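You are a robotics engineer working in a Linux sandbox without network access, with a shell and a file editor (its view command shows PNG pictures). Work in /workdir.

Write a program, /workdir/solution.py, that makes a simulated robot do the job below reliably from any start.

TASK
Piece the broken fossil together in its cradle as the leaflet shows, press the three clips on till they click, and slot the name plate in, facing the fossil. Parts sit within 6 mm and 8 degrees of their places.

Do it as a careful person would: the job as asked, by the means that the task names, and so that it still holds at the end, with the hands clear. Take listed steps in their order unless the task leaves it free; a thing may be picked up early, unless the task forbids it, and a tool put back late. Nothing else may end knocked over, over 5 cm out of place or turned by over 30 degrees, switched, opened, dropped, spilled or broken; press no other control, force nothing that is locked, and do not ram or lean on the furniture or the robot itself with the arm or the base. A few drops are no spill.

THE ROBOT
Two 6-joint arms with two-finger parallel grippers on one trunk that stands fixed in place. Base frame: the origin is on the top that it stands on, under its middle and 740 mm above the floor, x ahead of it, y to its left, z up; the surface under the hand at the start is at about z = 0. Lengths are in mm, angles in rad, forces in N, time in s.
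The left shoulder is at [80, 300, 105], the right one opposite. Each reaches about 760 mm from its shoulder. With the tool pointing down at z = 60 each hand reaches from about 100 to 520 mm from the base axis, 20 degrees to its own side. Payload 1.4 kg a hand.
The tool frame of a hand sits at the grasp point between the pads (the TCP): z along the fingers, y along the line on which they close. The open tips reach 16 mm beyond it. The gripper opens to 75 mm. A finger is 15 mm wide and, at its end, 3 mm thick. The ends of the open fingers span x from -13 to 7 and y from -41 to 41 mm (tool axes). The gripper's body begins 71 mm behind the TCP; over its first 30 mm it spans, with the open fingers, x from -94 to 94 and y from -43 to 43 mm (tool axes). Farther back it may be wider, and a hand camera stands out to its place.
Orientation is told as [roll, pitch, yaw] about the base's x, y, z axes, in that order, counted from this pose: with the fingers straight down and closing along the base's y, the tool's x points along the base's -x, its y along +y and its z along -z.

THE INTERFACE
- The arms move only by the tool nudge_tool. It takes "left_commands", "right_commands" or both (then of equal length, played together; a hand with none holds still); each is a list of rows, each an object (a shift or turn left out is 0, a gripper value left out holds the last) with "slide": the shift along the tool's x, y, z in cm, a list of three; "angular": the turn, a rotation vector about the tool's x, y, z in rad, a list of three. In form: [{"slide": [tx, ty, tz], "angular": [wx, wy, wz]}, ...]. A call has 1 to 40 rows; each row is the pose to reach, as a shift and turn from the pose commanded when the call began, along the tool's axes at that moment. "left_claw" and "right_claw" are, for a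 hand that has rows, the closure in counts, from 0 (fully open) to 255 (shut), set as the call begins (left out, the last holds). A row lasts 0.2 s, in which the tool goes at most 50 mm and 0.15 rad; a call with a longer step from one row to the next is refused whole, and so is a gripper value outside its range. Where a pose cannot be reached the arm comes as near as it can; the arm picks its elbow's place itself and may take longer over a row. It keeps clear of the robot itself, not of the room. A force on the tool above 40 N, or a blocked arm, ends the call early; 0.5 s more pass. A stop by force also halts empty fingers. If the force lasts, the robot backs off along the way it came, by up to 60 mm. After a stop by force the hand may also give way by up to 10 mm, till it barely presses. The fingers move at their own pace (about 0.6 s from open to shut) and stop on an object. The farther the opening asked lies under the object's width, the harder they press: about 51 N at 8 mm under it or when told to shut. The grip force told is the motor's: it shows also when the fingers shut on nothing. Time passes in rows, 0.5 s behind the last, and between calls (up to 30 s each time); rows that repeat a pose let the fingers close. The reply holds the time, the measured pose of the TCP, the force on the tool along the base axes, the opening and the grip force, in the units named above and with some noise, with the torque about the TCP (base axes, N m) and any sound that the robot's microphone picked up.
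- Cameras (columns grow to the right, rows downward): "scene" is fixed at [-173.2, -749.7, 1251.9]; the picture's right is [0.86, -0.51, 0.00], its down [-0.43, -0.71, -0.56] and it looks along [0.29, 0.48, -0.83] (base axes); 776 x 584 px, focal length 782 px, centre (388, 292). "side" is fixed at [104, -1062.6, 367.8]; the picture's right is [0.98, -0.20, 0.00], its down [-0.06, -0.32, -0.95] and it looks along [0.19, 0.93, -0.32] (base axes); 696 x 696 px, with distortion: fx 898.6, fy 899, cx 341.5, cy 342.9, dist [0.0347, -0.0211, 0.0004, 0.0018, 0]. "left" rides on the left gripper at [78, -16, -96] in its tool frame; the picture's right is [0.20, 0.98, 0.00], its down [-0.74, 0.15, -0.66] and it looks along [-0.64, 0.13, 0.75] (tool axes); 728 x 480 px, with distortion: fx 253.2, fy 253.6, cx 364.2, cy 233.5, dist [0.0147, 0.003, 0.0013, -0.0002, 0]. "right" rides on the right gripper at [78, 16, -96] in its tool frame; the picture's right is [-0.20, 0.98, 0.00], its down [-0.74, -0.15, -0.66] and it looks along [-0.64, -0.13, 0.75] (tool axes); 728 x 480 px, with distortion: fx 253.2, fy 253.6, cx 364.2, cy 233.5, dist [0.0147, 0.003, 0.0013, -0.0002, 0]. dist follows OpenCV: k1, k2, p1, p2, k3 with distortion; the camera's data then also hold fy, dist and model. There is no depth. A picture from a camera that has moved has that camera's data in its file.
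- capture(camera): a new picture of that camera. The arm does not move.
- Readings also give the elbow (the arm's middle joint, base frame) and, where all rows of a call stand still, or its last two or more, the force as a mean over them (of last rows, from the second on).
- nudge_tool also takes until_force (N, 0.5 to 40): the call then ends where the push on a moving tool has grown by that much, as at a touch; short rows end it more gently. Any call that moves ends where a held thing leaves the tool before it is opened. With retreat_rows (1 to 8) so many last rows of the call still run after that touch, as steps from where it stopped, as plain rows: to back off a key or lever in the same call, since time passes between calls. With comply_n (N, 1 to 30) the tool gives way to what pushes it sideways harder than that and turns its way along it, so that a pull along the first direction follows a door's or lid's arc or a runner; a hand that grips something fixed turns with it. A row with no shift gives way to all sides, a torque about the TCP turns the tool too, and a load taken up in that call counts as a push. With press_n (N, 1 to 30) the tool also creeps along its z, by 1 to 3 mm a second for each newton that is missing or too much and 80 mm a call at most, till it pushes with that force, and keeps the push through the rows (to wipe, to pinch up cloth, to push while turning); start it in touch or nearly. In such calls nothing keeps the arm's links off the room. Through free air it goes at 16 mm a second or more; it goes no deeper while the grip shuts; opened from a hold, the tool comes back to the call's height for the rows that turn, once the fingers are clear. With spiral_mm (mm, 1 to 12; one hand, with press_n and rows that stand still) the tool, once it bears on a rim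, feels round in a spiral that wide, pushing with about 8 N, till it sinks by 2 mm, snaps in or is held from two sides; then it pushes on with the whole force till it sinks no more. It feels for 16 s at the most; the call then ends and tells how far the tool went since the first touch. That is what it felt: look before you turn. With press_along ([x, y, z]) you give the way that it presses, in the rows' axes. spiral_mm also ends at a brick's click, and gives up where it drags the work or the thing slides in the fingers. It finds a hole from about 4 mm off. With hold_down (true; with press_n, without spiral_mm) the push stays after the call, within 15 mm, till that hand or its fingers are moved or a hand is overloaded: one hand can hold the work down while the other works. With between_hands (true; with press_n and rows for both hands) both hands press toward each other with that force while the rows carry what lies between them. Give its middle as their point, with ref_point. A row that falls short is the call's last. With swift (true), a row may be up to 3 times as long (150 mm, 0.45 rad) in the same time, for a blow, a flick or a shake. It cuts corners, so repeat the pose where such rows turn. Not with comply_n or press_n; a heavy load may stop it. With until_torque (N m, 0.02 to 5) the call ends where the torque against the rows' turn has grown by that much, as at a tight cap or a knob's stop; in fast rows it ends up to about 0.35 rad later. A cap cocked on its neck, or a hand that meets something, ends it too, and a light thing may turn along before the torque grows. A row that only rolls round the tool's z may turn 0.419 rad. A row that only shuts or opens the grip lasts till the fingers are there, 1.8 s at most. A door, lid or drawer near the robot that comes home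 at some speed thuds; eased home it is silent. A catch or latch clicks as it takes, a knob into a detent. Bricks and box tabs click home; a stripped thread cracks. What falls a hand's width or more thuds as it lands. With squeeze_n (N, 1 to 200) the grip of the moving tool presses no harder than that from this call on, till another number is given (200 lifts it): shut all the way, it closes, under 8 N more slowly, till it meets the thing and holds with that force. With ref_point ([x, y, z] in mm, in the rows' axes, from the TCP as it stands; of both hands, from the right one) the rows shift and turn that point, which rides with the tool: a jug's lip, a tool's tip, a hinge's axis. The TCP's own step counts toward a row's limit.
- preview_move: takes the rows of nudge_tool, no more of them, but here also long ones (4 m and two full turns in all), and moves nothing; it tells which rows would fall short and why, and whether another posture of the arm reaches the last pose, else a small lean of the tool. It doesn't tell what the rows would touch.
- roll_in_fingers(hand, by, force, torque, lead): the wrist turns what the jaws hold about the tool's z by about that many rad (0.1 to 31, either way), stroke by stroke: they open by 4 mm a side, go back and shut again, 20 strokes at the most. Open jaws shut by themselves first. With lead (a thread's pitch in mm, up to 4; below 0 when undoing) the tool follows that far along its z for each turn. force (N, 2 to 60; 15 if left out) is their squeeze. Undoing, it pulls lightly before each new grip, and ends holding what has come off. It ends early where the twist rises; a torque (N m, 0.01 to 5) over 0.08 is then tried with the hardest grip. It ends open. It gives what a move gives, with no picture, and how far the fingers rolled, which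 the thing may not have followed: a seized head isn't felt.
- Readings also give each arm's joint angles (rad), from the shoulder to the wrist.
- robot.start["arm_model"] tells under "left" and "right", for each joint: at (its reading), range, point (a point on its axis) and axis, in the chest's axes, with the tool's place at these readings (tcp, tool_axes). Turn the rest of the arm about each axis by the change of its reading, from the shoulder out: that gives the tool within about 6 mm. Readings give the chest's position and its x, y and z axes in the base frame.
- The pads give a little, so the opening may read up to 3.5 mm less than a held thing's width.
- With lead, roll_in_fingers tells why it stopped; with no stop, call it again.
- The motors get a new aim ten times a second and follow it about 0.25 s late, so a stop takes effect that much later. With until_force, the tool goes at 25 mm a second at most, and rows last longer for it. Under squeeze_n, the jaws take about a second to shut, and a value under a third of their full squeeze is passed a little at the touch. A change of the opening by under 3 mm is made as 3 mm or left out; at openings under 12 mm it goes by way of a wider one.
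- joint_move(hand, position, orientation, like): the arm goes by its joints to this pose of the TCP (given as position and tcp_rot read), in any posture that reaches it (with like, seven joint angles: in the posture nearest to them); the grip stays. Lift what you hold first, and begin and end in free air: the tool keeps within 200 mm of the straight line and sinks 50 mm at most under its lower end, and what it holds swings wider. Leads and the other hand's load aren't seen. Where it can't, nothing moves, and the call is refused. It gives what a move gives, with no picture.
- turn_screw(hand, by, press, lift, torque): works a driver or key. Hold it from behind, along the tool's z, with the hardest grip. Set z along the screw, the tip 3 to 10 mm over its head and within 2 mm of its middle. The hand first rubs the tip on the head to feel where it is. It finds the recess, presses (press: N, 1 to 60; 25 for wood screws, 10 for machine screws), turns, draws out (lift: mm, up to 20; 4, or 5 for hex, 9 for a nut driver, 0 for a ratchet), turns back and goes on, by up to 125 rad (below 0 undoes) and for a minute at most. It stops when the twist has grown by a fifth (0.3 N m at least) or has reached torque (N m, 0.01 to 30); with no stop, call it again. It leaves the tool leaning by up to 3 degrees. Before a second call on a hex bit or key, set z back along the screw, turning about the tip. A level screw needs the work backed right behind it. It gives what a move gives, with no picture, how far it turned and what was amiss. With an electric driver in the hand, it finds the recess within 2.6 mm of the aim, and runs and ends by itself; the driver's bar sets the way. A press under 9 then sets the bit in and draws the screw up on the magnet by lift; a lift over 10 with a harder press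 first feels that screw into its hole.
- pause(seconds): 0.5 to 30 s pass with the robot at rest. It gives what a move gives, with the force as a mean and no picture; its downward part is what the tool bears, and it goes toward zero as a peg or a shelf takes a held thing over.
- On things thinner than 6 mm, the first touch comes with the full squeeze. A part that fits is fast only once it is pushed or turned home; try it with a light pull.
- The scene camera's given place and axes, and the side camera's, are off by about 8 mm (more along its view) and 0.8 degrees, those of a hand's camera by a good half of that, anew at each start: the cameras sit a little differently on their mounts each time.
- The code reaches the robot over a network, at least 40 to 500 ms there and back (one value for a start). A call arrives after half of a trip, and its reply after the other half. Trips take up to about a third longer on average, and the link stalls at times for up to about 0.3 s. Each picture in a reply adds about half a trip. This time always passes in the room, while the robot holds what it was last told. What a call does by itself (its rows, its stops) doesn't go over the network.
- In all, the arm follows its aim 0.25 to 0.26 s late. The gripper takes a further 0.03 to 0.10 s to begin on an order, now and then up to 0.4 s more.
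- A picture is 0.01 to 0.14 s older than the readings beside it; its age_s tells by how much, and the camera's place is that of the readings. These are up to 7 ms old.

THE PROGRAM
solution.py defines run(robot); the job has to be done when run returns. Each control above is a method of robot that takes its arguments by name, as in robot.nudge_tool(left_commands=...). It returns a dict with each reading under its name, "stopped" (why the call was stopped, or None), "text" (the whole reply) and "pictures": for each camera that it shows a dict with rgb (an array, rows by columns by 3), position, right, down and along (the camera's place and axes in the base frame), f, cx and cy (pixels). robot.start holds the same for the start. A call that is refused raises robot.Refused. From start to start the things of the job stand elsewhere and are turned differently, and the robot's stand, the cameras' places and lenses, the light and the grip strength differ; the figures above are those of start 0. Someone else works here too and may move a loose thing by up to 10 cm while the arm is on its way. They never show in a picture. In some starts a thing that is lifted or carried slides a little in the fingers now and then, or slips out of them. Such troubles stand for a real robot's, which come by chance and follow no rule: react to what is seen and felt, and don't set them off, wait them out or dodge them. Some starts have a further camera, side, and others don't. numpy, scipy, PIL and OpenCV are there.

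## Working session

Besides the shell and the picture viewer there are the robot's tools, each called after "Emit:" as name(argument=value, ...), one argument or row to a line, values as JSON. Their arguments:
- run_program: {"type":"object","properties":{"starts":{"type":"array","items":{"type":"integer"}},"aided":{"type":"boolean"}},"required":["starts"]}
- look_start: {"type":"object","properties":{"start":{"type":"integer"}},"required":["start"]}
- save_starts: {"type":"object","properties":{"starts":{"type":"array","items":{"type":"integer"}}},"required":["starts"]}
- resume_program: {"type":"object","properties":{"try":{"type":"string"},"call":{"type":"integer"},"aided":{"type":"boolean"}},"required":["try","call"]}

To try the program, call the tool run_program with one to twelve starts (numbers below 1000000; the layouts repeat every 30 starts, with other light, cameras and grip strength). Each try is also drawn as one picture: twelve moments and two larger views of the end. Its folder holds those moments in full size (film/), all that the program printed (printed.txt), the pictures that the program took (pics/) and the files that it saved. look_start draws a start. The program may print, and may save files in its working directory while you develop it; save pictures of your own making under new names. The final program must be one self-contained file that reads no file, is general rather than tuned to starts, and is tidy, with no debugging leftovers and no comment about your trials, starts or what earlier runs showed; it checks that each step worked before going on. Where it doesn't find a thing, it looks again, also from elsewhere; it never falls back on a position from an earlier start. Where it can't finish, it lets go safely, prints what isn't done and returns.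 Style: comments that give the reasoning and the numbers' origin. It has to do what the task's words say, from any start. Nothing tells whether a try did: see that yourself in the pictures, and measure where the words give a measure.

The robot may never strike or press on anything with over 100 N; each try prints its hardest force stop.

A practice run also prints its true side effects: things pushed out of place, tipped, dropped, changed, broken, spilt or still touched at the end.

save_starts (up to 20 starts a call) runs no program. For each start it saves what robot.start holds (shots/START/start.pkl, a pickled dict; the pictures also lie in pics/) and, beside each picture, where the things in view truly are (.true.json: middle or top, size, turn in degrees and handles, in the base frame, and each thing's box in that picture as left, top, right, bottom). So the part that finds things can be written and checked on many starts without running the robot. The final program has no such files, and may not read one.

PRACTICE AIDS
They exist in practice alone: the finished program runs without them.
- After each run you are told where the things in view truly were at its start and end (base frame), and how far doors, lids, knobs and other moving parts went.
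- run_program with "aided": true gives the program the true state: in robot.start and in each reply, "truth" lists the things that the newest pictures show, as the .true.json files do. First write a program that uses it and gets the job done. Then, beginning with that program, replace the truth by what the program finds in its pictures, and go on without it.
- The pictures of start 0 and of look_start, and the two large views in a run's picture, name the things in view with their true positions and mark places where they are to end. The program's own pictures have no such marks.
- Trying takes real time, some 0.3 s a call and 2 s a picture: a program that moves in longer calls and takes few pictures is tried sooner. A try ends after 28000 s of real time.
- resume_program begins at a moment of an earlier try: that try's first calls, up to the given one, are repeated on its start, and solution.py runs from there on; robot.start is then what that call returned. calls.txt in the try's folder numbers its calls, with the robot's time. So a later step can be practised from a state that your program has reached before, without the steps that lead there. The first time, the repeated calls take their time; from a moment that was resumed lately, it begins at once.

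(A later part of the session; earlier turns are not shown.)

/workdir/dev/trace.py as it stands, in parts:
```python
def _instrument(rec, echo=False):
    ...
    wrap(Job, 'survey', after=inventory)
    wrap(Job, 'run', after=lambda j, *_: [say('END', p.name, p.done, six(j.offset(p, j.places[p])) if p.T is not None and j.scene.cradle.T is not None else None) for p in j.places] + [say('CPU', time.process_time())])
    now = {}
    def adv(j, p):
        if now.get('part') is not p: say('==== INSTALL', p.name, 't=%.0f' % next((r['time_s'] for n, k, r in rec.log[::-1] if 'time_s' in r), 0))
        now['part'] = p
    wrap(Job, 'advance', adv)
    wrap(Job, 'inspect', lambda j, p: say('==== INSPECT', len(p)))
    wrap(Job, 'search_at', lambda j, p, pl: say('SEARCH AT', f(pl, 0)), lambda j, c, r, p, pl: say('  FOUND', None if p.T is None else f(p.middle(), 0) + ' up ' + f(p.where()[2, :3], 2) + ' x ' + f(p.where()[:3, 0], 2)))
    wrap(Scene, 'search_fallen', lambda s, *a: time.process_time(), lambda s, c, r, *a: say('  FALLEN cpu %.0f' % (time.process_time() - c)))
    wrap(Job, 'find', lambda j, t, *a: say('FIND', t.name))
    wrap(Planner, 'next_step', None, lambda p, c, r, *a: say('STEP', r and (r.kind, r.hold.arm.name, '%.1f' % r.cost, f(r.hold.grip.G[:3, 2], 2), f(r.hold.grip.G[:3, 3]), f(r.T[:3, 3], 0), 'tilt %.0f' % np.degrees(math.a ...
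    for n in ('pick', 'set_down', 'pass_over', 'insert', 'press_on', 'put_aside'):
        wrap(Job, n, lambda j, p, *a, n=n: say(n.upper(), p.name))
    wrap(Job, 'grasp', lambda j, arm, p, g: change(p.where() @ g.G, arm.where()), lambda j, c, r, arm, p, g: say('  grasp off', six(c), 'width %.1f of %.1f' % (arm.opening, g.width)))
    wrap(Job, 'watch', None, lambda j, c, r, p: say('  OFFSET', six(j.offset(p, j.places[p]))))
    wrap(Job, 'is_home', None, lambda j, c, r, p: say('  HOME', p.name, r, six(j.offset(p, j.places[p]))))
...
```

Emit:
run_program(
  starts=[90,91,92,93,94,95,96,97,98,99,100,101],
  aided=true,
)

```text
start 90: the program ran to its end; ended at 781 s after 437 calls; force stops 0; side effects: none; picture: runs/024_start90/film.png
truly, at the start (base frame, mm): fossil cradle middle [295.0, -56.0, 18.0], turned -32.0 degrees; fossil piece middle [391.0, 243.0, 20.0], turned -50.0 degrees; fossil piece middle [255.0, -306.0, 20.0], turned -112.0 degrees; fossil piece middle [325.0, 244.0, 20.0], turned -165.0 degrees; fossil piece middle [288.0, 159.0, 20.0], turned 20.0 degrees; fossil piece middle [419.0, -310.0, 20.0], turned -74.0 degrees; fossil piece middle [230.0, 277.0, 20.0], turned -23.0 degrees; fossil piece middle [376.0, 146.0, 20.0], turned 170.0 degrees; fossil piece middle [328.0, -389.0, 20.0], turned -45.0 degrees; fossil piece middle [337.0, 303.0, 20.0], turned -88.0 degrees; name plate middle [429.0, -417.0, 32.0], turned -92.0 degrees; bridge clip middle [220.0, -426.0, 21.0], turned -96.0 degrees; bridge clip middle [403.0, -448.0, 21.0], turned 177.0 degrees; bridge clip middle [310.0, -565.0, 6.0], turned 107.0 degrees; clip board middle [336.0, -364.0, 9.0], turned -92.0 degrees; shard board middle [323.0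, 214.0, 6.0], turned -89.0 degrees
truly, at the end (base frame, mm): fossil cradle middle [295.0, -56.0, 18.0], turned -32.0 degrees; fossil piece middle [189.0, 1.0, 37.0], turned -32.0 degrees; fossil piece middle [213.0, -14.0, 37.0], turned -32.0 degrees; fossil piece middle [239.0, -30.0, 37.0], turned -32.0 degrees; fossil piece middle [267.0, -48.0, 37.0], turned -32.0 degrees; fossil piece middle [290.0, -63.0, 37.0], turned -33.0 degrees; fossil piece middle [319.0, -81.0, 37.0], turned -32.0 degrees; fossil piece middle [346.0, -97.0, 37.0], turned -32.0 degrees; fossil piece middle [370.0, -112.0, 37.0], turned -32.0 degrees; fossil piece middle [396.0, -129.0, 37.0], turned -32.0 degrees; name plate middle [325.0, -9.0, 49.0], turned -32.0 degrees; bridge clip middle [291.0, -63.0, 42.0], turned -32.0 degrees; bridge clip middle [212.0, -14.0, 42.0], turned -32.0 degrees; bridge clip middle [370.0, -112.0, 42.0], turned 148.0 degrees; clip board middle [335.0, -364.0, 9.0], turned -92.0 degrees; shard board middle [323.0, 214.0, 6.0], turned -89.0 degrees
125 Trying again: the piece 4 from the wide end slipped out.
437 The fossil is mounted.

start 91: the program crashed; ended at 411 s after 209 calls; force stops 0; side effects: none; picture: runs/024_start91/film.png
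truly, at the start (base frame, mm): fossil cradle middle [302.0, -71.0, 18.0], turned -161.0 degrees; fossil piece middle [308.0, 198.0, 20.0], turned -18.0 degrees; fossil piece middle [234.0, -334.0, 20.0], turned -136.0 degrees; fossil piece middle [409.0, 276.0, 20.0], turned -58.0 degrees; fossil piece middle [240.0, 182.0, 20.0], turned -101.0 degrees; fossil piece middle [428.0, -297.0, 20.0], turned -100.0 degrees; fossil piece middle [223.0, 265.0, 20.0], turned 93.0 degrees; fossil piece middle [426.0, 197.0, 21.0], turned 94.0 degrees; fossil piece middle [304.0, -356.0, 20.0], turned 113.0 degrees; fossil piece middle [328.0, 281.0, 20.0], turned -107.0 degrees; name plate middle [425.0, -385.0, 32.0], turned -90.0 degrees; bridge clip middle [403.0, -206.0, 6.0], turned 88.0 degrees; bridge clip middle [310.0, -441.0, 21.0], turned 5.0 degrees; bridge clip middle [236.0, -473.0, 6.0], turned 74.0 degrees; clip board middle [330.0, -335.0, 9.0], turned -90.0 degrees; shard board middle [325.0, 230.0, 6.0], turned -93.0 degrees
truly, at the end (base frame, mm): fossil cradle middle [302.0, -71.0, 18.0], turned -161.0 degrees; fossil piece middle [308.0, 198.0, 20.0], turned -18.0 degrees; fossil piece middle [234.0, -334.0, 20.0], turned -136.0 degrees; fossil piece middle [368.0, 162.0, 24.0], turned -147.0 degrees; fossil piece middle [327.0, -54.0, 37.0], turned -161.0 degrees; fossil piece middle [298.0, -63.0, 37.0], turned -162.0 degrees; fossil piece middle [267.0, -75.0, 37.0], turned -161.0 degrees; fossil piece middle [237.0, -84.0, 37.0], turned -160.0 degrees; fossil piece middle [212.0, -95.0, 37.0], turned -161.0 degrees; fossil piece middle [182.0, -104.0, 37.0], turned -161.0 degrees; name plate middle [425.0, -385.0, 32.0], turned -90.0 degrees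; bridge clip middle [403.0, -206.0, 6.0], turned 88.0 degrees; bridge clip middle [311.0, -441.0, 21.0], turned 6.0 degrees; bridge clip middle [236.0, -473.0, 6.0], turned 74.0 degrees; shard board middle [325.0, 230.0, 6.0], turned -93.0 degrees; clip board middle [330.0, -335.0, 9.0], turned -90.0 degrees
203 Trying again: the piece 7 from the wide end slipped out.
Traceback (most recent call last):
  File "solution.py", line 2352, in run
    _run(rec)
    ~~~~^^^^^
  File "solution.py", line 2256, in run
    Job(robot).run()
    ~~~~~~~~~~~~~~^^
  File "solution.py", line 2273, in new
    r = old(self, *a, **k)
  File "solution.py", line 2246, in run
    self.work()
    ~~~~~~~~~^^
  File "solution.py", line 2224, in work
    self.advance(part)
    ~~~~~~~~~~~~^^^^^^
  File "solution.py", line 2273, in new
    r = old(self, *a, **k)
  File "solution.py", line 2206, in advance
    self.find(part)
    ~~~~~~~~~^^^^^^
  File "solution.py", line 2273, in new
    r = old(self, *a, **k)
  File "solution.py", line 1849, in find
    self.search_at(thing, start)
    ~~~~~~~~~~~~~~^^^^^^^^^^^^^^
  File "solution.py", line 2273, in new
    r = old(self, *a, **k)
  File "solution.py", line 1841, in search_at
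    self.search_at(part, place, False)
    ~~~~~~~~~~~~~~^^^^^^^^^^^^^^^^^^^^
  File "solution.py", line 2272, in new
    c = before(self, *a, **k) if before else None
        ~~~~~~^^^^^^^^^^^^^^^
TypeError: _instrument.<locals>.<lambda>() takes 3 positional arguments but 4 were given

start 92: the program ran to its end; ended at 875 s after 462 calls; force stops 0; side effects: none; picture: runs/024_start92/film.png
truly, at the start (base frame, mm): fossil cradle middle [285.0, -208.0, 18.0], turned -173.0 degrees; fossil piece middle [409.0, 151.0, 20.0], turned 132.0 degrees; fossil piece middle [250.0, -350.0, 20.0], turned 2.0 degrees; fossil piece middle [389.0, 225.0, 20.0], turned 119.0 degrees; fossil piece middle [336.0, 105.0, 20.0], turned -174.0 degrees; fossil piece middle [431.0, -372.0, 20.0], turned -60.0 degrees; fossil piece middle [227.0, 150.0, 20.0], turned -59.0 degrees; fossil piece middle [417.0, 86.0, 20.0], turned 105.0 degrees; fossil piece middle [334.0, -365.0, 20.0], turned -93.0 degrees; fossil piece middle [324.0, 206.0, 20.0], turned -97.0 degrees; name plate middle [425.0, -485.0, 32.0], turned -90.0 degrees; bridge clip middle [238.0, -544.0, 21.0], turned 27.0 degrees; bridge clip middle [293.0, -481.0, 25.0], turned 180.0 degrees; bridge clip middle [207.0, -432.0, 21.0], turned 99.0 degrees; shard board middle [330.0, 155.0, 6.0], turned -83.0 degrees; clip board middle [330.0, -435.0, 9.0], turned -90.0 degrees
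truly, at the end (base frame, mm): fossil cradle middle [285.0, -208.0, 18.0], turned -173.0 degrees; fossil piece middle [402.0, -187.0, 37.0], turned -173.0 degrees; fossil piece middle [374.0, -188.0, 37.0], turned -174.0 degrees; fossil piece middle [345.0, -193.0, 37.0], turned -173.0 degrees; fossil piece middle [311.0, -197.0, 37.0], turned -173.0 degrees; fossil piece middle [284.0, -199.0, 37.0], turned -174.0 degrees; fossil piece middle [250.0, -204.0, 37.0], turned -173.0 degrees; fossil piece middle [218.0, -207.0, 37.0], turned -173.0 degrees; fossil piece middle [192.0, -211.0, 37.0], turned -173.0 degrees; fossil piece middle [161.0, -214.0, 37.0], turned -173.0 degrees; name plate middle [291.0, -263.0, 49.0], turned -173.0 degrees; bridge clip middle [192.0, -211.0, 42.0], turned 7.0 degrees; bridge clip middle [284.0, -200.0, 42.0], turned -173.0 degrees; bridge clip middle [376.0, -189.0, 42.0], turned 7.0 degrees; clip board middle [330.0, -435.0, 9.0], turned -90.0 degrees; shard board middle [330.0, 155.0, 6.0], turned -83.0 degrees
37 Trying again: the piece 1 from the wide end is not where it was.
39 Trying again: the piece 1 from the wide end is not where it was.
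414 Trying again: the clip 3 is not where it was.
462 The fossil is mounted.

start 93: the program ran to its end; ended at 836 s after 451 calls; force stops 0; side effects: none; picture: runs/024_start93/film.png
truly, at the start (base frame, mm): fossil cradle middle [296.0, -171.0, 18.0], turned -155.0 degrees; fossil piece middle [305.0, 93.0, 20.0], turned 175.0 degrees; fossil piece middle [242.0, -414.0, 20.0], turned -111.0 degrees; fossil piece middle [412.0, 165.0, 20.0], turned -151.0 degrees; fossil piece middle [237.0, 206.0, 20.0], turned 122.0 degrees; fossil piece middle [388.0, -389.0, 20.0], turned 177.0 degrees; fossil piece middle [229.0, 137.0, 20.0], turned 176.0 degrees; fossil piece middle [385.0, 54.0, 20.0], turned -91.0 degrees; fossil piece middle [305.0, -411.0, 20.0], turned -157.0 degrees; fossil piece middle [317.0, 165.0, 20.0], turned -111.0 degrees; name plate middle [417.0, -524.0, 32.0], turned -91.0 degrees; bridge clip middle [217.0, -526.0, 15.0], turned 8.0 degrees; bridge clip middle [227.0, -608.0, 6.0], turned -97.0 degrees; bridge clip middle [356.0, -549.0, 15.0], turned -99.0 degrees; clip board middle [323.0, -471.0, 9.0], turned -91.0 degrees; shard board middle [310.0, 115.0, 6.0], turned -97.0 degrees
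truly, at the end (base frame, mm): fossil cradle middle [296.0, -171.0, 18.0], turned -155.0 degrees; fossil piece middle [401.0, -112.0, 37.0], turned -155.0 degrees; fossil piece middle [375.0, -124.0, 37.0], turned -155.0 degrees; fossil piece middle [348.0, -137.0, 37.0], turned -155.0 degrees; fossil piece middle [317.0, -153.0, 37.0], turned -155.0 degrees; fossil piece middle [293.0, -164.0, 37.0], turned -155.0 degrees; fossil piece middle [263.0, -179.0, 37.0], turned -155.0 degrees; fossil piece middle [233.0, -191.0, 37.0], turned -155.0 degrees; fossil piece middle [209.0, -204.0, 37.0], turned -155.0 degrees; fossil piece middle [181.0, -217.0, 37.0], turned -155.0 degrees; name plate middle [320.0, -221.0, 49.0], turned -155.0 degrees; bridge clip middle [293.0, -164.0, 42.0], turned 26.0 degrees; bridge clip middle [209.0, -204.0, 42.0], turned 26.0 degrees; bridge clip middle [377.0, -124.0, 42.0], turned -155.0 degrees; clip board middle [323.0, -471.0, 9.0], turned -91.0 degrees; shard board middle [310.0, 115.0, 6.0], turned -97.0 degrees
451 The fossil is mounted.

start 94: the program ran to its end; ended at 889 s after 449 calls; force stops 0; side effects: none; picture: runs/024_start94/film.png
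truly, at the start (base frame, mm): fossil cradle middle [278.0, 103.0, 18.0], turned -154.0 degrees; fossil piece middle [308.0, 315.0, 20.0], turned 63.0 degrees; fossil piece middle [332.0, -264.0, 20.0], turned 58.0 degrees; fossil piece middle [380.0, 442.0, 20.0], turned 138.0 degrees; fossil piece middle [235.0, 330.0, 20.0], turned -79.0 degrees; fossil piece middle [411.0, -178.0, 20.0], turned -72.0 degrees; fossil piece middle [253.0, 415.0, 20.0], turned -127.0 degrees; fossil piece middle [402.0, 330.0, 20.0], turned 133.0 degrees; fossil piece middle [331.0, -199.0, 20.0], turned -66.0 degrees; fossil piece middle [314.0, 420.0, 20.0], turned 177.0 degrees; name plate middle [425.0, -285.0, 32.0], turned -90.0 degrees; bridge clip middle [276.0, -348.0, 21.0], turned 131.0 degrees; bridge clip middle [153.0, -174.0, 6.0], turned -175.0 degrees; bridge clip middle [462.0, -265.0, 21.0], turned -162.0 degrees; clip board middle [330.0, -235.0, 9.0], turned -90.0 degrees; shard board middle [337.0, 368.0, 6.0], turned -89.0 degrees
truly, at the end (base frame, mm): fossil cradle middle [278.0, 103.0, 18.0], turned -154.0 degrees; fossil piece middle [383.0, 161.0, 37.0], turned -155.0 degrees; fossil piece middle [357.0, 149.0, 37.0], turned -154.0 degrees; fossil piece middle [330.0, 136.0, 37.0], turned -154.0 degrees; fossil piece middle [299.0, 121.0, 37.0], turned -154.0 degrees; fossil piece middle [274.0, 109.0, 37.0], turned -155.0 degrees; fossil piece middle [244.0, 94.0, 37.0], turned -154.0 degrees; fossil piece middle [215.0, 82.0, 37.0], turned -154.0 degrees; fossil piece middle [191.0, 69.0, 37.0], turned -154.0 degrees; fossil piece middle [163.0, 56.0, 37.0], turned -154.0 degrees; name plate middle [302.0, 53.0, 49.0], turned -154.0 degrees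; bridge clip middle [191.0, 70.0, 42.0], turned -155.0 degrees; bridge clip middle [359.0, 150.0, 42.0], turned -154.0 degrees; bridge clip middle [275.0, 110.0, 42.0], turned 26.0 degrees; shard board middle [337.0, 368.0, 6.0], turned -89.0 degrees; clip board middle [330.0, -235.0, 9.0], turned -90.0 degrees
234 Trying again: the piece 8 from the wide end slipped out.
345 Trying again: the clip 2 slipped out.
449 The fossil is mounted.

start 95: the program ran to its end; ended at 832 s after 438 calls; force stops 0; side effects: none; picture: runs/024_start95/film.png
truly, at the start (base frame, mm): fossil cradle middle [338.0, -35.0, 18.0], turned -90.0 degrees; fossil piece middle [303.0, 265.0, 20.0], turned -16.0 degrees; fossil piece middle [213.0, -315.0, 20.0], turned -27.0 degrees; fossil piece middle [398.0, 311.0, 20.0], turned 123.0 degrees; fossil piece middle [211.0, 265.0, 20.0], turned 106.0 degrees; fossil piece middle [419.0, -342.0, 20.0], turned -122.0 degrees; fossil piece middle [226.0, 349.0, 20.0], turned -87.0 degrees; fossil piece middle [373.0, 244.0, 20.0], turned -109.0 degrees; fossil piece middle [299.0, -337.0, 20.0], turned 45.0 degrees; fossil piece middle [305.0, 326.0, 20.0], turned -105.0 degrees; name plate middle [400.0, -422.0, 32.0], turned -96.0 degrees; bridge clip middle [193.0, -438.0, 21.0], turned 142.0 degrees; bridge clip middle [199.0, -217.0, 6.0], turned 133.0 degrees; bridge clip middle [337.0, -426.0, 15.0], turned 107.0 degrees; shard board middle [304.0, 274.0, 6.0], turned -91.0 degrees; clip board middle [311.0, -362.0, 9.0], turned -96.0 degrees
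truly, at the end (base frame, mm): fossil cradle middle [338.0, -35.0, 18.0], turned -90.0 degrees; fossil piece middle [331.0, 85.0, 37.0], turned -90.0 degrees; fossil piece middle [330.0, 56.0, 37.0], turned -90.0 degrees; fossil piece middle [330.0, 26.0, 37.0], turned -90.0 degrees; fossil piece middle [330.0, -8.0, 37.0], turned -90.0 degrees; fossil piece middle [329.0, -35.0, 37.0], turned -90.0 degrees; fossil piece middle [330.0, -69.0, 37.0], turned -90.0 degrees; fossil piece middle [329.0, -100.0, 37.0], turned -90.0 degrees; fossil piece middle [331.0, -128.0, 37.0], turned -90.0 degrees; fossil piece middle [330.0, -159.0, 37.0], turned -90.0 degrees; name plate middle [393.0, -34.0, 49.0], turned -90.0 degrees; bridge clip middle [330.0, -128.0, 42.0], turned 90.0 degrees; bridge clip middle [330.0, 58.0, 42.0], turned 90.0 degrees; bridge clip middle [330.0, -35.0, 42.0], turned 90.0 degrees; clip board middle [311.0, -362.0, 9.0], turned -96.0 degrees; shard board middle [304.0, 274.0, 6.0], turned -91.0 degrees
438 The fossil is mounted.

start 96: the program ran to its end; ended at 823 s after 411 calls; force stops 0; side effects: none; picture: runs/024_start96/film.png
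truly, at the start (base frame, mm): fossil cradle middle [315.0, -97.0, 18.0], turned 177.0 degrees; fossil piece middle [221.0, 205.0, 20.0], turned -48.0 degrees; fossil piece middle [197.0, -457.0, 11.0], turned -99.0 degrees; fossil piece middle [364.0, 296.0, 20.0], turned -134.0 degrees; fossil piece middle [236.0, 265.0, 20.0], turned 8.0 degrees; fossil piece middle [433.0, -274.0, 20.0], turned -7.0 degrees; fossil piece middle [258.0, 350.0, 20.0], turned -158.0 degrees; fossil piece middle [397.0, 197.0, 21.0], turned 54.0 degrees; fossil piece middle [308.0, -286.0, 20.0], turned -145.0 degrees; fossil piece middle [307.0, 226.0, 20.0], turned -24.0 degrees; name plate middle [430.0, -376.0, 32.0], turned -89.0 degrees; bridge clip middle [341.0, -404.0, 15.0], turned -73.0 degrees; bridge clip middle [269.0, -447.0, 21.0], turned 12.0 degrees; bridge clip middle [202.0, -243.0, 21.0], turned -149.0 degrees; shard board middle [310.0, 279.0, 6.0], turned -96.0 degrees; clip board middle [334.0, -327.0, 9.0], turned -89.0 degrees
truly, at the end (base frame, mm): fossil cradle middle [315.0, -97.0, 18.0], turned 177.0 degrees; fossil piece middle [434.0, -95.0, 37.0], turned 177.0 degrees; fossil piece middle [406.0, -93.0, 37.0], turned 178.0 degrees; fossil piece middle [372.0, -93.0, 37.0], turned 177.0 degrees; fossil piece middle [339.0, -91.0, 37.0], turned 177.0 degrees; fossil piece middle [314.0, -88.0, 37.0], turned 177.0 degrees; fossil piece middle [280.0, -88.0, 37.0], turned 177.0 degrees; fossil piece middle [249.0, -85.0, 37.0], turned 177.0 degrees; fossil piece middle [222.0, -85.0, 37.0], turned 177.0 degrees; fossil piece middle [191.0, -82.0, 37.0], turned 177.0 degrees; name plate middle [312.0, -152.0, 49.0], turned 178.0 degrees; bridge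 clip middle [408.0, -94.0, 42.0], turned -3.0 degrees; bridge clip middle [222.0, -84.0, 42.0], turned 177.0 degrees; bridge clip middle [315.0, -89.0, 42.0], turned 177.0 degrees; shard board middle [310.0, 279.0, 6.0], turned -96.0 degrees; clip board middle [334.0, -327.0, 9.0], turned -89.0 degrees
411 The fossil is mounted.

start 97: the program ran to its end; ended at 1018 s after 546 calls; force stops 0; side effects: none; picture: runs/024_start97/film.png
truly, at the start (base frame, mm): fossil cradle middle [385.0, -128.0, 18.0], turned -96.0 degrees; fossil piece middle [275.0, 252.0, 20.0], turned -94.0 degrees; fossil piece middle [234.0, -357.0, 20.0], turned 60.0 degrees; fossil piece middle [437.0, 246.0, 20.0], turned 0.0 degrees; fossil piece middle [258.0, 117.0, 20.0], turned 20.0 degrees; fossil piece middle [412.0, -371.0, 20.0], turned -69.0 degrees; fossil piece middle [222.0, 270.0, 20.0], turned -178.0 degrees; fossil piece middle [411.0, 133.0, 20.0], turned 73.0 degrees; fossil piece middle [330.0, -375.0, 20.0], turned -63.0 degrees; fossil piece middle [343.0, 220.0, 20.0], turned -20.0 degrees; name plate middle [432.0, -476.0, 32.0], turned -87.0 degrees; bridge clip middle [230.0, -515.0, 21.0], turned -55.0 degrees; bridge clip middle [354.0, -434.0, 15.0], turned 86.0 degrees; bridge clip middle [391.0, -520.0, 21.0], turned -159.0 degrees; shard board middle [321.0, 188.0, 6.0], turned -98.0 degrees; clip board middle [335.0, -432.0, 9.0], turned -87.0 degrees
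truly, at the end (base frame, mm): fossil cradle middle [385.0, -128.0, 18.0], turned -96.0 degrees; fossil piece middle [390.0, -9.0, 37.0], turned -96.0 degrees; fossil piece middle [387.0, -37.0, 37.0], turned -96.0 degrees; fossil piece middle [384.0, -67.0, 37.0], turned -96.0 degrees; fossil piece middle [380.0, -100.0, 37.0], turned -96.0 degrees; fossil piece middle [377.0, -126.0, 37.0], turned -96.0 degrees; fossil piece middle [374.0, -160.0, 37.0], turned -96.0 degrees; fossil piece middle [369.0, -192.0, 37.0], turned -96.0 degrees; fossil piece middle [367.0, -219.0, 37.0], turned -96.0 degrees; fossil piece middle [364.0, -250.0, 37.0], turned -96.0 degrees; name plate middle [440.0, -134.0, 49.0], turned -96.0 degrees; bridge clip middle [377.0, -127.0, 42.0], turned 84.0 degrees; bridge clip middle [387.0, -34.0, 42.0], turned 83.0 degrees; bridge clip middle [367.0, -219.0, 42.0], turned -97.0 degrees; clip board middle [331.0, -432.0, 9.0], turned -87.0 degrees; shard board middle [321.0, 188.0, 6.0], turned -98.0 degrees
522 Trying again: the name plate does not go in.
546 The fossil is mounted.

start 98: the program crashed; ended at 1750 s after 826 calls; force stops 0; side effects: fos plate is still touched; picture: runs/024_start98/film.png
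truly, at the start (base frame, mm): fossil cradle middle [238.0, -143.0, 18.0], turned 167.0 degrees; fossil piece middle [135.0, 130.0, 16.0], turned -114.0 degrees; fossil piece middle [202.0, -382.0, 20.0], turned -105.0 degrees; fossil piece middle [329.0, 197.0, 20.0], turned -114.0 degrees; fossil piece middle [198.0, 112.0, 20.0], turned -98.0 degrees; fossil piece middle [354.0, -346.0, 20.0], turned 35.0 degrees; fossil piece middle [135.0, 242.0, 11.0], turned 12.0 degrees; fossil piece middle [324.0, 89.0, 20.0], turned 64.0 degrees; fossil piece middle [283.0, -374.0, 20.0], turned -61.0 degrees; fossil piece middle [211.0, 222.0, 20.0], turned 161.0 degrees; name plate middle [387.0, -473.0, 32.0], turned -85.0 degrees; bridge clip middle [210.0, -447.0, 15.0], turned -94.0 degrees; bridge clip middle [285.0, -553.0, 21.0], turned -13.0 degrees; bridge clip middle [311.0, -444.0, 15.0], turned -119.0 degrees; clip board middle [288.0, -430.0, 9.0], turned -85.0 degrees; shard board middle [280.0, 165.0, 6.0], turned -90.0 degrees
truly, at the end (base frame, mm): fossil cradle middle [251.0, 69.0, 28.0], turned -137.0 degrees; fossil piece middle [331.0, 152.0, 54.0], turned -137.0 degrees; fossil piece middle [311.0, 134.0, 52.0], turned -137.0 degrees; fossil piece middle [289.0, 113.0, 51.0], turned -137.0 degrees; fossil piece middle [264.0, 90.0, 49.0], turned -137.0 degrees; fossil piece middle [245.0, 74.0, 47.0], turned -137.0 degrees; fossil piece middle [222.0, 50.0, 46.0], turned -137.0 degrees; fossil piece middle [198.0, 29.0, 44.0], turned -137.0 degrees; fossil piece middle [178.0, 10.0, 42.0], turned -137.0 degrees; fossil piece middle [156.0, -11.0, 41.0], turned -137.0 degrees; name plate middle [347.0, -589.0, 118.0], turned 59.0 degrees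; bridge clip middle [313.0, 137.0, 57.0], turned 43.0 degrees; bridge clip middle [177.0, 10.0, 48.0], turned -137.0 degrees; bridge clip middle [245.0, 73.0, 53.0], turned 43.0 degrees; clip board middle [288.0, -430.0, 9.0], turned -85.0 degrees; shard board middle [287.0, 179.0, 6.0], turned -91.0 degrees
258 Trying again: no room for the fingers at the piece 9 from the wide end.
265 Trying again: out of reach.
427 Trying again: out of reach.
442 Trying again: the clip 3 is not where it was.
445 Trying again: the clip 3 is not where it was.
449 Trying again: the clip 3 is not where it was.
452 Trying again: the clip 3 is not where it was.
457 Trying again: the clip 3 is not where it was.
535 Trying again: the cradle is not where it was.
572 Trying again: the name plate does not go in.
611 Trying again: the name plate does not go in.
648 Trying again: the name plate does not go in.
701 Trying again: the name plate does not go in.
741 Trying again: the name plate does not go in.
778 Trying again: the cradle is not where it was.
826 Stopping: the cradle is nowhere to be seen.
Traceback (most recent call last):
  File "solution.py", line 2352, in run
    _run(rec)
    ~~~~^^^^^
  File "solution.py", line 2256, in run
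    Job(robot).run()
    ~~~~~~~~~~~~~~^^
  File "solution.py", line 2273, in new
    r = old(self, *a, **k)
  File "solution.py", line 2250, in run
    self.wind_up(arm)
    ~~~~~~~~~~~~^^^^^
  File "solution.py", line 2239, in wind_up
    self.put_aside(part)
    ~~~~~~~~~~~~~~^^^^^^
  File "solution.py", line 2273, in new
    r = old(self, *a, **k)
  File "solution.py", line 1994, in put_aside
    step = self.planner.next_step(part, [])
  File "solution.py", line 2273, in new
    r = old(self, *a, **k)
  File "solution.py", line 1635, in next_step
    step = self.best_step(part, goals) if direct else self.by_tipping(part, self.starts(part, rough=True))
                                                      ~~~~~~~~~~~~~~~^^^^^^^^^^^^^^^^^^^^^^^^^^^^^^^^^^^^^
  File "solution.py", line 1600, in by_tipping
    places = sorted(self.resting_places(part), key=lambda p: p[1] + np.linalg.norm(p[0] - part.middle()) / 500)
  File "solution.py", line 1541, in resting_places
    free = min(shape.distance(apply(T, ring), 30) for shape, T in others)
ValueError: min() iterable argument is empty

start 99: the program ran to its end; ended at 753 s after 405 calls; force stops 0; side effects: none; picture: runs/024_start99/film.png
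truly, at the start (base frame, mm): fossil cradle middle [338.0, -135.0, 18.0], turned -90.0 degrees; fossil piece middle [342.0, 136.0, 20.0], turned -116.0 degrees; fossil piece middle [486.0, -481.0, 11.0], turned 159.0 degrees; fossil piece middle [429.0, 262.0, 20.0], turned 88.0 degrees; fossil piece middle [247.0, 172.0, 20.0], turned 82.0 degrees; fossil piece middle [423.0, -353.0, 20.0], turned -94.0 degrees; fossil piece middle [275.0, 233.0, 20.0], turned -101.0 degrees; fossil piece middle [424.0, 130.0, 20.0], turned -82.0 degrees; fossil piece middle [311.0, -389.0, 20.0], turned -136.0 degrees; fossil piece middle [340.0, 229.0, 20.0], turned -102.0 degrees; name plate middle [425.0, -485.0, 32.0], turned -90.0 degrees; bridge clip middle [94.0, -539.0, 6.0], turned -92.0 degrees; bridge clip middle [305.0, -555.0, 21.0], turned 22.0 degrees; bridge clip middle [305.0, -486.0, 15.0], turned -77.0 degrees; clip board middle [330.0, -435.0, 9.0], turned -90.0 degrees; shard board middle [341.0, 178.0, 6.0], turned -88.0 degrees
truly, at the end (base frame, mm): fossil cradle middle [338.0, -135.0, 18.0], turned -90.0 degrees; fossil piece middle [330.0, -15.0, 37.0], turned -90.0 degrees; fossil piece middle [330.0, -44.0, 37.0], turned -89.0 degrees; fossil piece middle [330.0, -75.0, 37.0], turned -89.0 degrees; fossil piece middle [331.0, -108.0, 37.0], turned -89.0 degrees; fossil piece middle [329.0, -135.0, 37.0], turned -90.0 degrees; fossil piece middle [331.0, -169.0, 37.0], turned -90.0 degrees; fossil piece middle [330.0, -201.0, 37.0], turned -91.0 degrees; fossil piece middle [331.0, -228.0, 37.0], turned -90.0 degrees; fossil piece middle [330.0, -259.0, 37.0], turned -90.0 degrees; name plate middle [393.0, -135.0, 49.0], turned -90.0 degrees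; bridge clip middle [330.0, -42.0, 42.0], turned -90.0 degrees; bridge clip middle [330.0, -228.0, 42.0], turned 90.0 degrees; bridge clip middle [330.0, -135.0, 42.0], turned 90.0 degrees; clip board middle [330.0, -435.0, 9.0], turned -90.0 degrees; shard board middle [341.0, 178.0, 6.0], turned -88.0 degrees
405 The fossil is mounted.

start 100: the program ran to its end; ended at 994 s after 551 calls; force stops 0; side effects: none; picture: runs/024_start100/film.png
truly, at the start (base frame, mm): fossil cradle middle [286.0, -215.0, 18.0], turned -4.0 degrees; fossil piece middle [403.0, 204.0, 20.0], turned 5.0 degrees; fossil piece middle [223.0, -447.0, 20.0], turned -95.0 degrees; fossil piece middle [341.0, 236.0, 20.0], turned 12.0 degrees; fossil piece middle [235.0, 77.0, 20.0], turned 15.0 degrees; fossil piece middle [404.0, -371.0, 20.0], turned -69.0 degrees; fossil piece middle [226.0, 199.0, 20.0], turned -154.0 degrees; fossil piece middle [324.0, 75.0, 21.0], turned -2.0 degrees; fossil piece middle [305.0, -368.0, 20.0], turned 118.0 degrees; fossil piece middle [340.0, 169.0, 20.0], turned 140.0 degrees; name plate middle [423.0, -477.0, 32.0], turned -87.0 degrees; bridge clip middle [232.0, -527.0, 21.0], turned 7.0 degrees; bridge clip middle [291.0, -479.0, 25.0], turned -177.0 degrees; bridge clip middle [351.0, -519.0, 15.0], turned 93.0 degrees; clip board middle [326.0, -432.0, 9.0], turned -87.0 degrees; shard board middle [336.0, 158.0, 6.0], turned -86.0 degrees
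truly, at the end (base frame, mm): fossil cradle middle [285.0, -215.0, 18.0], turned -4.0 degrees; fossil piece middle [163.0, -214.0, 37.0], turned -4.0 degrees; fossil piece middle [192.0, -216.0, 37.0], turned -4.0 degrees; fossil piece middle [222.0, -219.0, 37.0], turned -2.0 degrees; fossil piece middle [257.0, -220.0, 37.0], turned -4.0 degrees; fossil piece middle [283.0, -222.0, 37.0], turned -4.0 degrees; fossil piece middle [317.0, -225.0, 37.0], turned -4.0 degrees; fossil piece middle [350.0, -227.0, 37.0], turned -5.0 degrees; fossil piece middle [377.0, -229.0, 37.0], turned -4.0 degrees; fossil piece middle [408.0, -231.0, 37.0], turned -4.0 degrees; name plate middle [289.0, -160.0, 49.0], turned -4.0 degrees; bridge clip middle [377.0, -229.0, 42.0], turned 176.0 degrees; bridge clip middle [285.0, -223.0, 42.0], turned 176.0 degrees; bridge clip middle [192.0, -217.0, 42.0], turned -4.0 degrees; clip board middle [324.0, -432.0, 9.0], turned -87.0 degrees; shard board middle [336.0, 158.0, 6.0], turned -86.0 degrees
551 The fossil is mounted.

start 101: the program ran to its end; ended at 859 s after 454 calls; force stops 0; side effects: none; picture: runs/024_start101/film.png
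truly, at the start (base frame, mm): fossil cradle middle [288.0, -50.0, 18.0], turned 30.0 degrees; fossil piece middle [398.0, 151.0, 11.0], turned -173.0 degrees; fossil piece middle [263.0, -248.0, 20.0], turned 27.0 degrees; fossil piece middle [326.0, 243.0, 20.0], turned -110.0 degrees; fossil piece middle [262.0, 172.0, 20.0], turned -63.0 degrees; fossil piece middle [416.0, -270.0, 20.0], turned -71.0 degrees; fossil piece middle [245.0, 240.0, 20.0], turned -49.0 degrees; fossil piece middle [402.0, 226.0, 20.0], turned -79.0 degrees; fossil piece middle [334.0, -248.0, 20.0], turned -148.0 degrees; fossil piece middle [256.0, 341.0, 20.0], turned -133.0 degrees; name plate middle [431.0, -377.0, 32.0], turned -89.0 degrees; bridge clip middle [215.0, -402.0, 21.0], turned 54.0 degrees; bridge clip middle [188.0, -245.0, 12.0], turned 155.0 degrees; bridge clip middle [363.0, -356.0, 15.0], turned 98.0 degrees; clip board middle [335.0, -328.0, 9.0], turned -89.0 degrees; shard board middle [316.0, 270.0, 6.0], turned -85.0 degrees
truly, at the end (base frame, mm): fossil cradle middle [288.0, -50.0, 18.0], turned 30.0 degrees; fossil piece middle [188.0, -118.0, 37.0], turned 30.0 degrees; fossil piece middle [213.0, -103.0, 37.0], turned 30.0 degrees; fossil piece middle [239.0, -89.0, 37.0], turned 30.0 degrees; fossil piece middle [268.0, -71.0, 37.0], turned 31.0 degrees; fossil piece middle [291.0, -57.0, 37.0], turned 30.0 degrees; fossil piece middle [321.0, -41.0, 37.0], turned 30.0 degrees; fossil piece middle [349.0, -24.0, 37.0], turned 30.0 degrees; fossil piece middle [372.0, -10.0, 37.0], turned 30.0 degrees; fossil piece middle [399.0, 6.0, 37.0], turned 30.0 degrees; name plate middle [260.0, -3.0, 49.0], turned 30.0 degrees; bridge clip middle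 [372.0, -10.0, 42.0], turned 30.0 degrees; bridge clip middle [212.0, -104.0, 42.0], turned 30.0 degrees; bridge clip middle [292.0, -57.0, 42.0], turned 30.0 degrees; shard board middle [316.0, 270.0, 6.0], turned -85.0 degrees; clip board middle [335.0, -328.0, 9.0], turned -89.0 degrees
66 Trying again: the piece 2 from the wide end is not under the fingers.
69 Trying again: the piece 2 from the wide end is not where it was.
386 Trying again: the arm fell short.
454 The fossil is mounted.
```

```bash
cd /workdir && sed -i "s/lambda j, p, pl: say('SEARCH AT'/lambda j, p, pl, *a: say('SEARCH AT'/; s/lambda j, c, r, p, pl: say('  FOUND'/lambda j, c, r, p, pl, *a: say('  FOUND'/" dev/trace.py && W=150 ./tq 024_start98 385 580; cat t65.py
```

```text
386 STEP (pass, right, 3.9, [1.00 -0.00 -0.01], [-11.8 38.4 6.1], [261 -6 119], tilt 51, d, 0)
394 grasp off [-0.1 0.0 -0.0][-0.5 1.1 0.7] width 9.9 of 10.1
397 STEP (home, left, 0.4, [-0.01 0.48 -0.88], [0.3 -7.1 40.9], [319 -159 26], tilt 0, d, 0)
427 PRINT out of reach.
427 STEP (down, left, 3.4, [-0.01 0.46 -0.89], [-1.9 4.7 34.1], [284 110 9], tilt 0, d, 0)
438 STEP (home, right, 0.8, [0.00 0.00 -1.00], [0.0 0.0 40.2], [319 -159 26], tilt 0, d, 0)
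442 PRINT the clip 3 is not where it was.
442 STEP (pass, left, 4.1, [-0.30 0.00 0.96], [4.7 38.0 2.9], [307 16 128], tilt 88, d, 0)
445 PRINT the clip 3 is not where it was.
445 STEP (home, right, 3.8, [0.00 -0.25 -0.97], [0.0 4.0 41.3], [319 -160 26], tilt 0, d, 0)
449 PRINT the clip 3 is not where it was.
449 STEP (home, left, 2.4, [0.00 -0.48 -0.88], [0.0 7.7 41.3], [319 -160 26], tilt 0, d, 0)
452 PRINT the clip 3 is not where it was.
452 FIND clip 3
455 FOUND [318 126 25] up [-0.00 -0.00 -1.00] x [-0.74 -0.67 -0.00]
455 STEP (pass, left, 4.0, [0.30 0.00 0.96], [-4.7 -38.0 2.9], [307 16 128], tilt 88, d, 0)
457 PRINT the clip 3 is not where it was.
491 STEP (home, left, 0.8, [0.00 0.00 -1.00], [0.0 0.0 40.2], [306 139 26], tilt 0, d, 0)
502 grasp off [0.0 -0.0 0.0][-0.2 0.2 0.3] width 9.9 of 10.1
504 STEP (home, left, 0.4, [-0.03 0.02 -1.00], [0.3 -0.2 39.9], [305 140 26], tilt 0, d, 0)
520 ==== INSTALL name plate t=1061
520 STEP (home, right, 2.9, [0.00 0.00 -1.00], [-20.0 0.0 43.0], [282 30 26], tilt 0, d, 0)
530 grasp off [0.1 0.1 0.1][0.1 -0.6 0.0] width 3.0 of 3.8
532 STEP (home, right, 0.7, [0.00 -0.00 -1.00], [-20.3 -0.0 43.1], [282 30 26], tilt 0, d, 0)
535 PRINT the cradle is not where it was.
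535 FIND cradle
537 STEP (home, right, 2.7, [0.01 -0.00 -1.00], [-20.4 -0.1 43.1], [291 29 26], tilt 0, d, 0)
572 PRINT the name plate does not go in.
572 STEP (home, right, 4.6, [0.00 -0.00 -1.00], [-20.5 -0.0 43.2], [290 29 26], tilt 0, d, 0)
import sys; sys.path.insert(0,'/workdir/dev')
from load import *
run='runs/'+sys.argv[1]; a,b=int(sys.argv[2]),int(sys.argv[3]); pat=sys.argv[4]
start,log=load(run)
for i,(n,kw,r) in enumerate(log,1):
    if a<=i<=b and n=='capture' and 'truth' in r:
        tr=r['truth']; tr=tr['things'] if isinstance(tr,dict) else tr
        print(i,[(t['name'],np.round(t.get('centre',t.get('top')),1).tolist(),t.get('yaw'),t.get('tilt')) for t in tr if any(p in t['name'] for p in pat.split('|'))])
```

View /workdir/runs/024_start98/film.png

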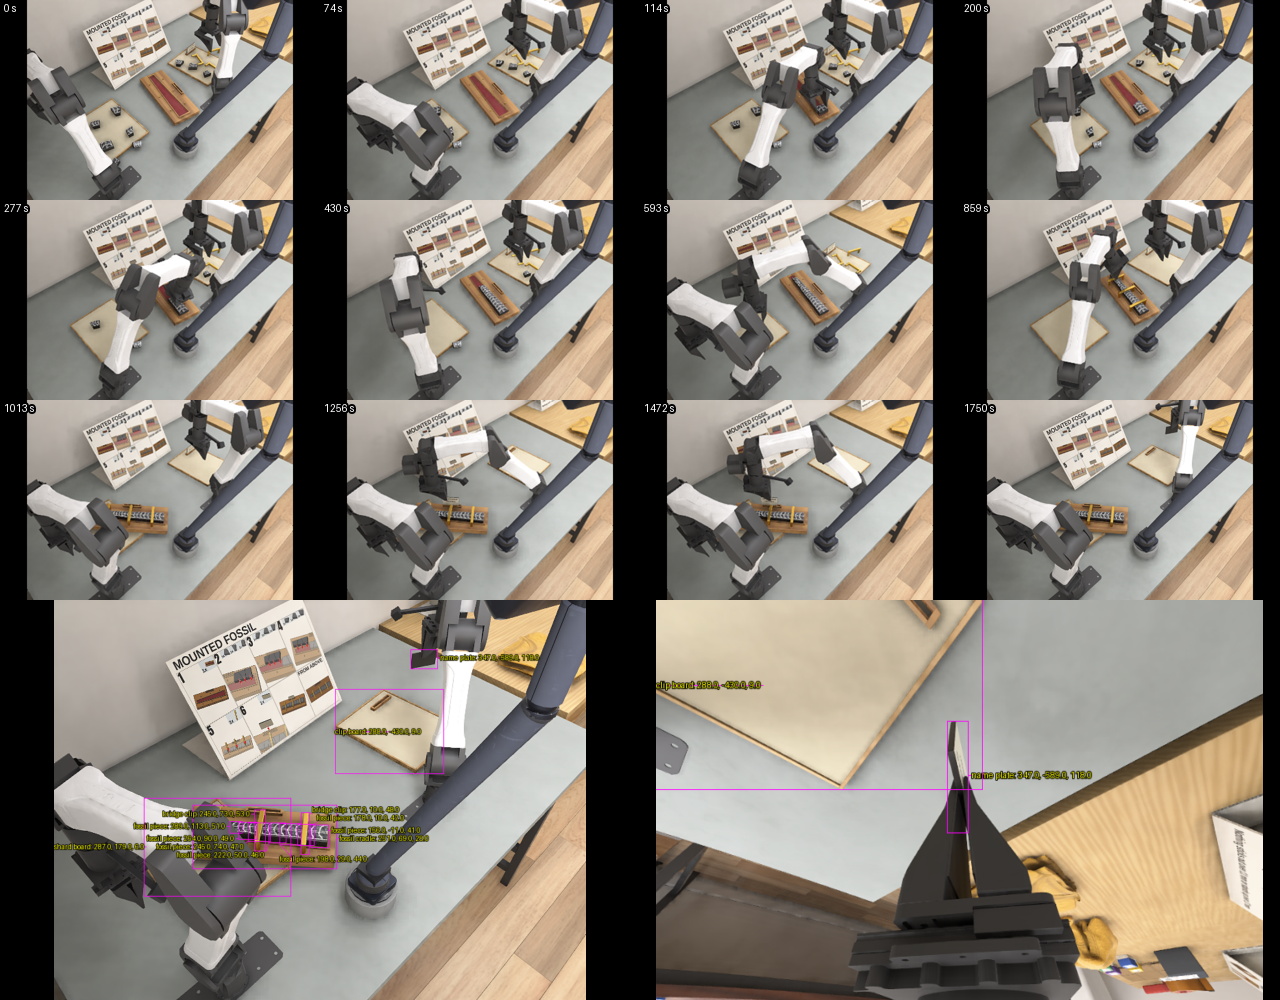

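```bash
cd /workdir && ./tr 024_start98 397 438 | cut -c1-190 | head -90; python t65.py 024_start98 397 440 cradle | cut -c1-120
```

```text
397     see clip 3 True 0.82 0.82 L289 [-0.1 -0.4 -0.5][0.0 0.0 0.2] inhand [-0.1 -0.4 -0.5][0.1 -0.0 0.2]
397 STEP ('home', 'left', '0.4', '[-0.01 0.48 -0.88]', '[0.3 -7.1 40.9]', '[319 -159 26]', 'tilt 0', 'daring', 0)
397 INSERT clip 3
400     see clip 3 True 0.79 0.79 L291 [1.0 0.3 0.1][-0.2 0.7 -0.0] inhand [1.0 0.3 0.1][-0.2 0.7 -0.0]
400   OFFSET [2.4 2.2 -0.5][-0.2 -1.0 51.8]
403     settle miss [0.9 0.7 -0.3] [2 -5 10 -7 0 -3]
404   OFFSET [-0.0 0.1 0.0][-0.8 -1.0 17.5]
407     settle miss [1.6 0.6 1.2] [3 0 -5 3 -1 -1]
408   OFFSET [0.1 0.1 0.2][-1.3 -0.9 11.3]
409     TEXT ['heard: snap']
409     hop [0.4 -0.1 -0.1][0.6 0.7 -0.3] F [1.0 -1.9 0.9]
410   OFFSET [0.4 -0.1 -0.1][0.4 0.6 -0.4]
410 PRESS_ON clip 3
411     press [-0.0 -0.0 -10.0] miss [-0.3 1.1 -2.7] [0.5 0.4 -0.1] F [-1.1 0.9 9.0] spare 0.23
412     press [-0.0 -0.0 -18.0] miss [-1.3 2.7 -4.9] [0.6 0.8 -0.1] F [-3.0 3.6 15.1] spare 0.26
413     press [-0.0 -0.0 -26.0] miss [-2.7 4.2 -8.2] [1.0 1.4 -0.2] F [-0.8 0.6 23.1] spare 0.29
414     press [-0.0 -0.0 -33.0] miss [-3.3 5.2 -14.4] [1.2 2.2 -0.2] F [-2.1 -1.0 28.6] spare 0.27
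416     hop [-1.3 -0.8 -0.2][3.9 -10.4 6.3] F [1.5 0.8 3.4]
417   OFFSET [-1.4 -0.8 -0.1][3.0 -11.3 6.1]
418     hop [-1.6 -0.7 0.0][3.1 -11.2 6.1] F [-0.4 2.5 2.1]
419     hop [-1.6 -0.8 0.1][3.0 -11.3 6.0] F [-1.5 5.2 2.1]
420     hop [-1.8 -0.8 0.2][3.1 -11.2 6.2] F [-1.6 3.3 0.7]
421     hop [-1.4 -0.2 0.1][2.8 -11.1 6.1] F [0.7 1.0 4.5]
422   OFFSET [-1.4 -0.2 0.2][2.6 -11.5 6.2]
423     hop [-2.3 -1.2 0.1][2.9 -11.8 6.3] F [-2.8 4.8 2.1]
424     hop [-1.9 -0.8 0.2][3.0 -11.3 6.3] F [-1.6 5.1 1.6]
425     hop [-2.2 -1.1 0.1][2.8 -11.5 6.3] F [-2.6 5.9 3.1]
426     hop [-1.9 -0.8 0.2][2.8 -10.9 6.2] F [0.5 1.5 5.2]
427   OFFSET [-2.0 -0.7 0.2][2.8 -11.7 6.3]
427 PRINT Trying again: out of reach.
427 STEP ('down', 'left', '3.4', '[-0.01 0.46 -0.89]', '[-1.9 4.7 34.1]', '[284 110 9]', 'tilt 0', 'daring', 0)
427 SET_DOWN clip 3
430     see clip 3 True 0.27 0.48 L354 [4.0 0.4 0.1][-0.5 2.4 -0.7] inhand [4.0 0.4 0.1][-0.5 2.4 -0.6]
430     see board None 0.44 0.44 L1117  
433     settle miss [-1.8 6.1 20.4] [6 -56 -29 69 15 6]
434     see clip 3 True 0.69 0.73 L319 [0.1 -0.1 0.2][-0.2 3.7 -2.5] inhand [0.1 -0.1 0.2][-0.2 3.7 -2.4]
438 STEP ('home', 'right', '0.8', '[0.00 0.00 -1.00]', '[0.0 0.0 40.2]', '[319 -159 26]', 'tilt 0', 'daring', 0)
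438 PICK clip 3
397 [('fossil cradle', [238.0, -143.0, 18.0], 167.0, 0)]
400 [('fossil cradle', [238.0, -143.0, 18.0], 167.0, 0)]
404 [('fossil cradle', [238.0, -143.0, 18.0], 167.0, 0)]
408 [('fossil cradle', [238.0, -143.0, 18.0], 167.0, 0)]
410 [('fossil cradle', [238.0, -143.0, 18.0], 167.0, 0)]
417 [('fossil cradle', [238.0, -143.0, 18.0], 167.0, 0)]
422 [('fossil cradle', [238.0, -143.0, 18.0], 167.0, 0)]
427 [('fossil cradle', [238.0, -143.0, 18.0], 167.0, 0)]
430 [('fossil cradle', [237.0, 45.0, 33.0], -137.0, 6)]
434 [('fossil cradle', [239.0, 45.0, 28.0], -138.0, 0)]
```

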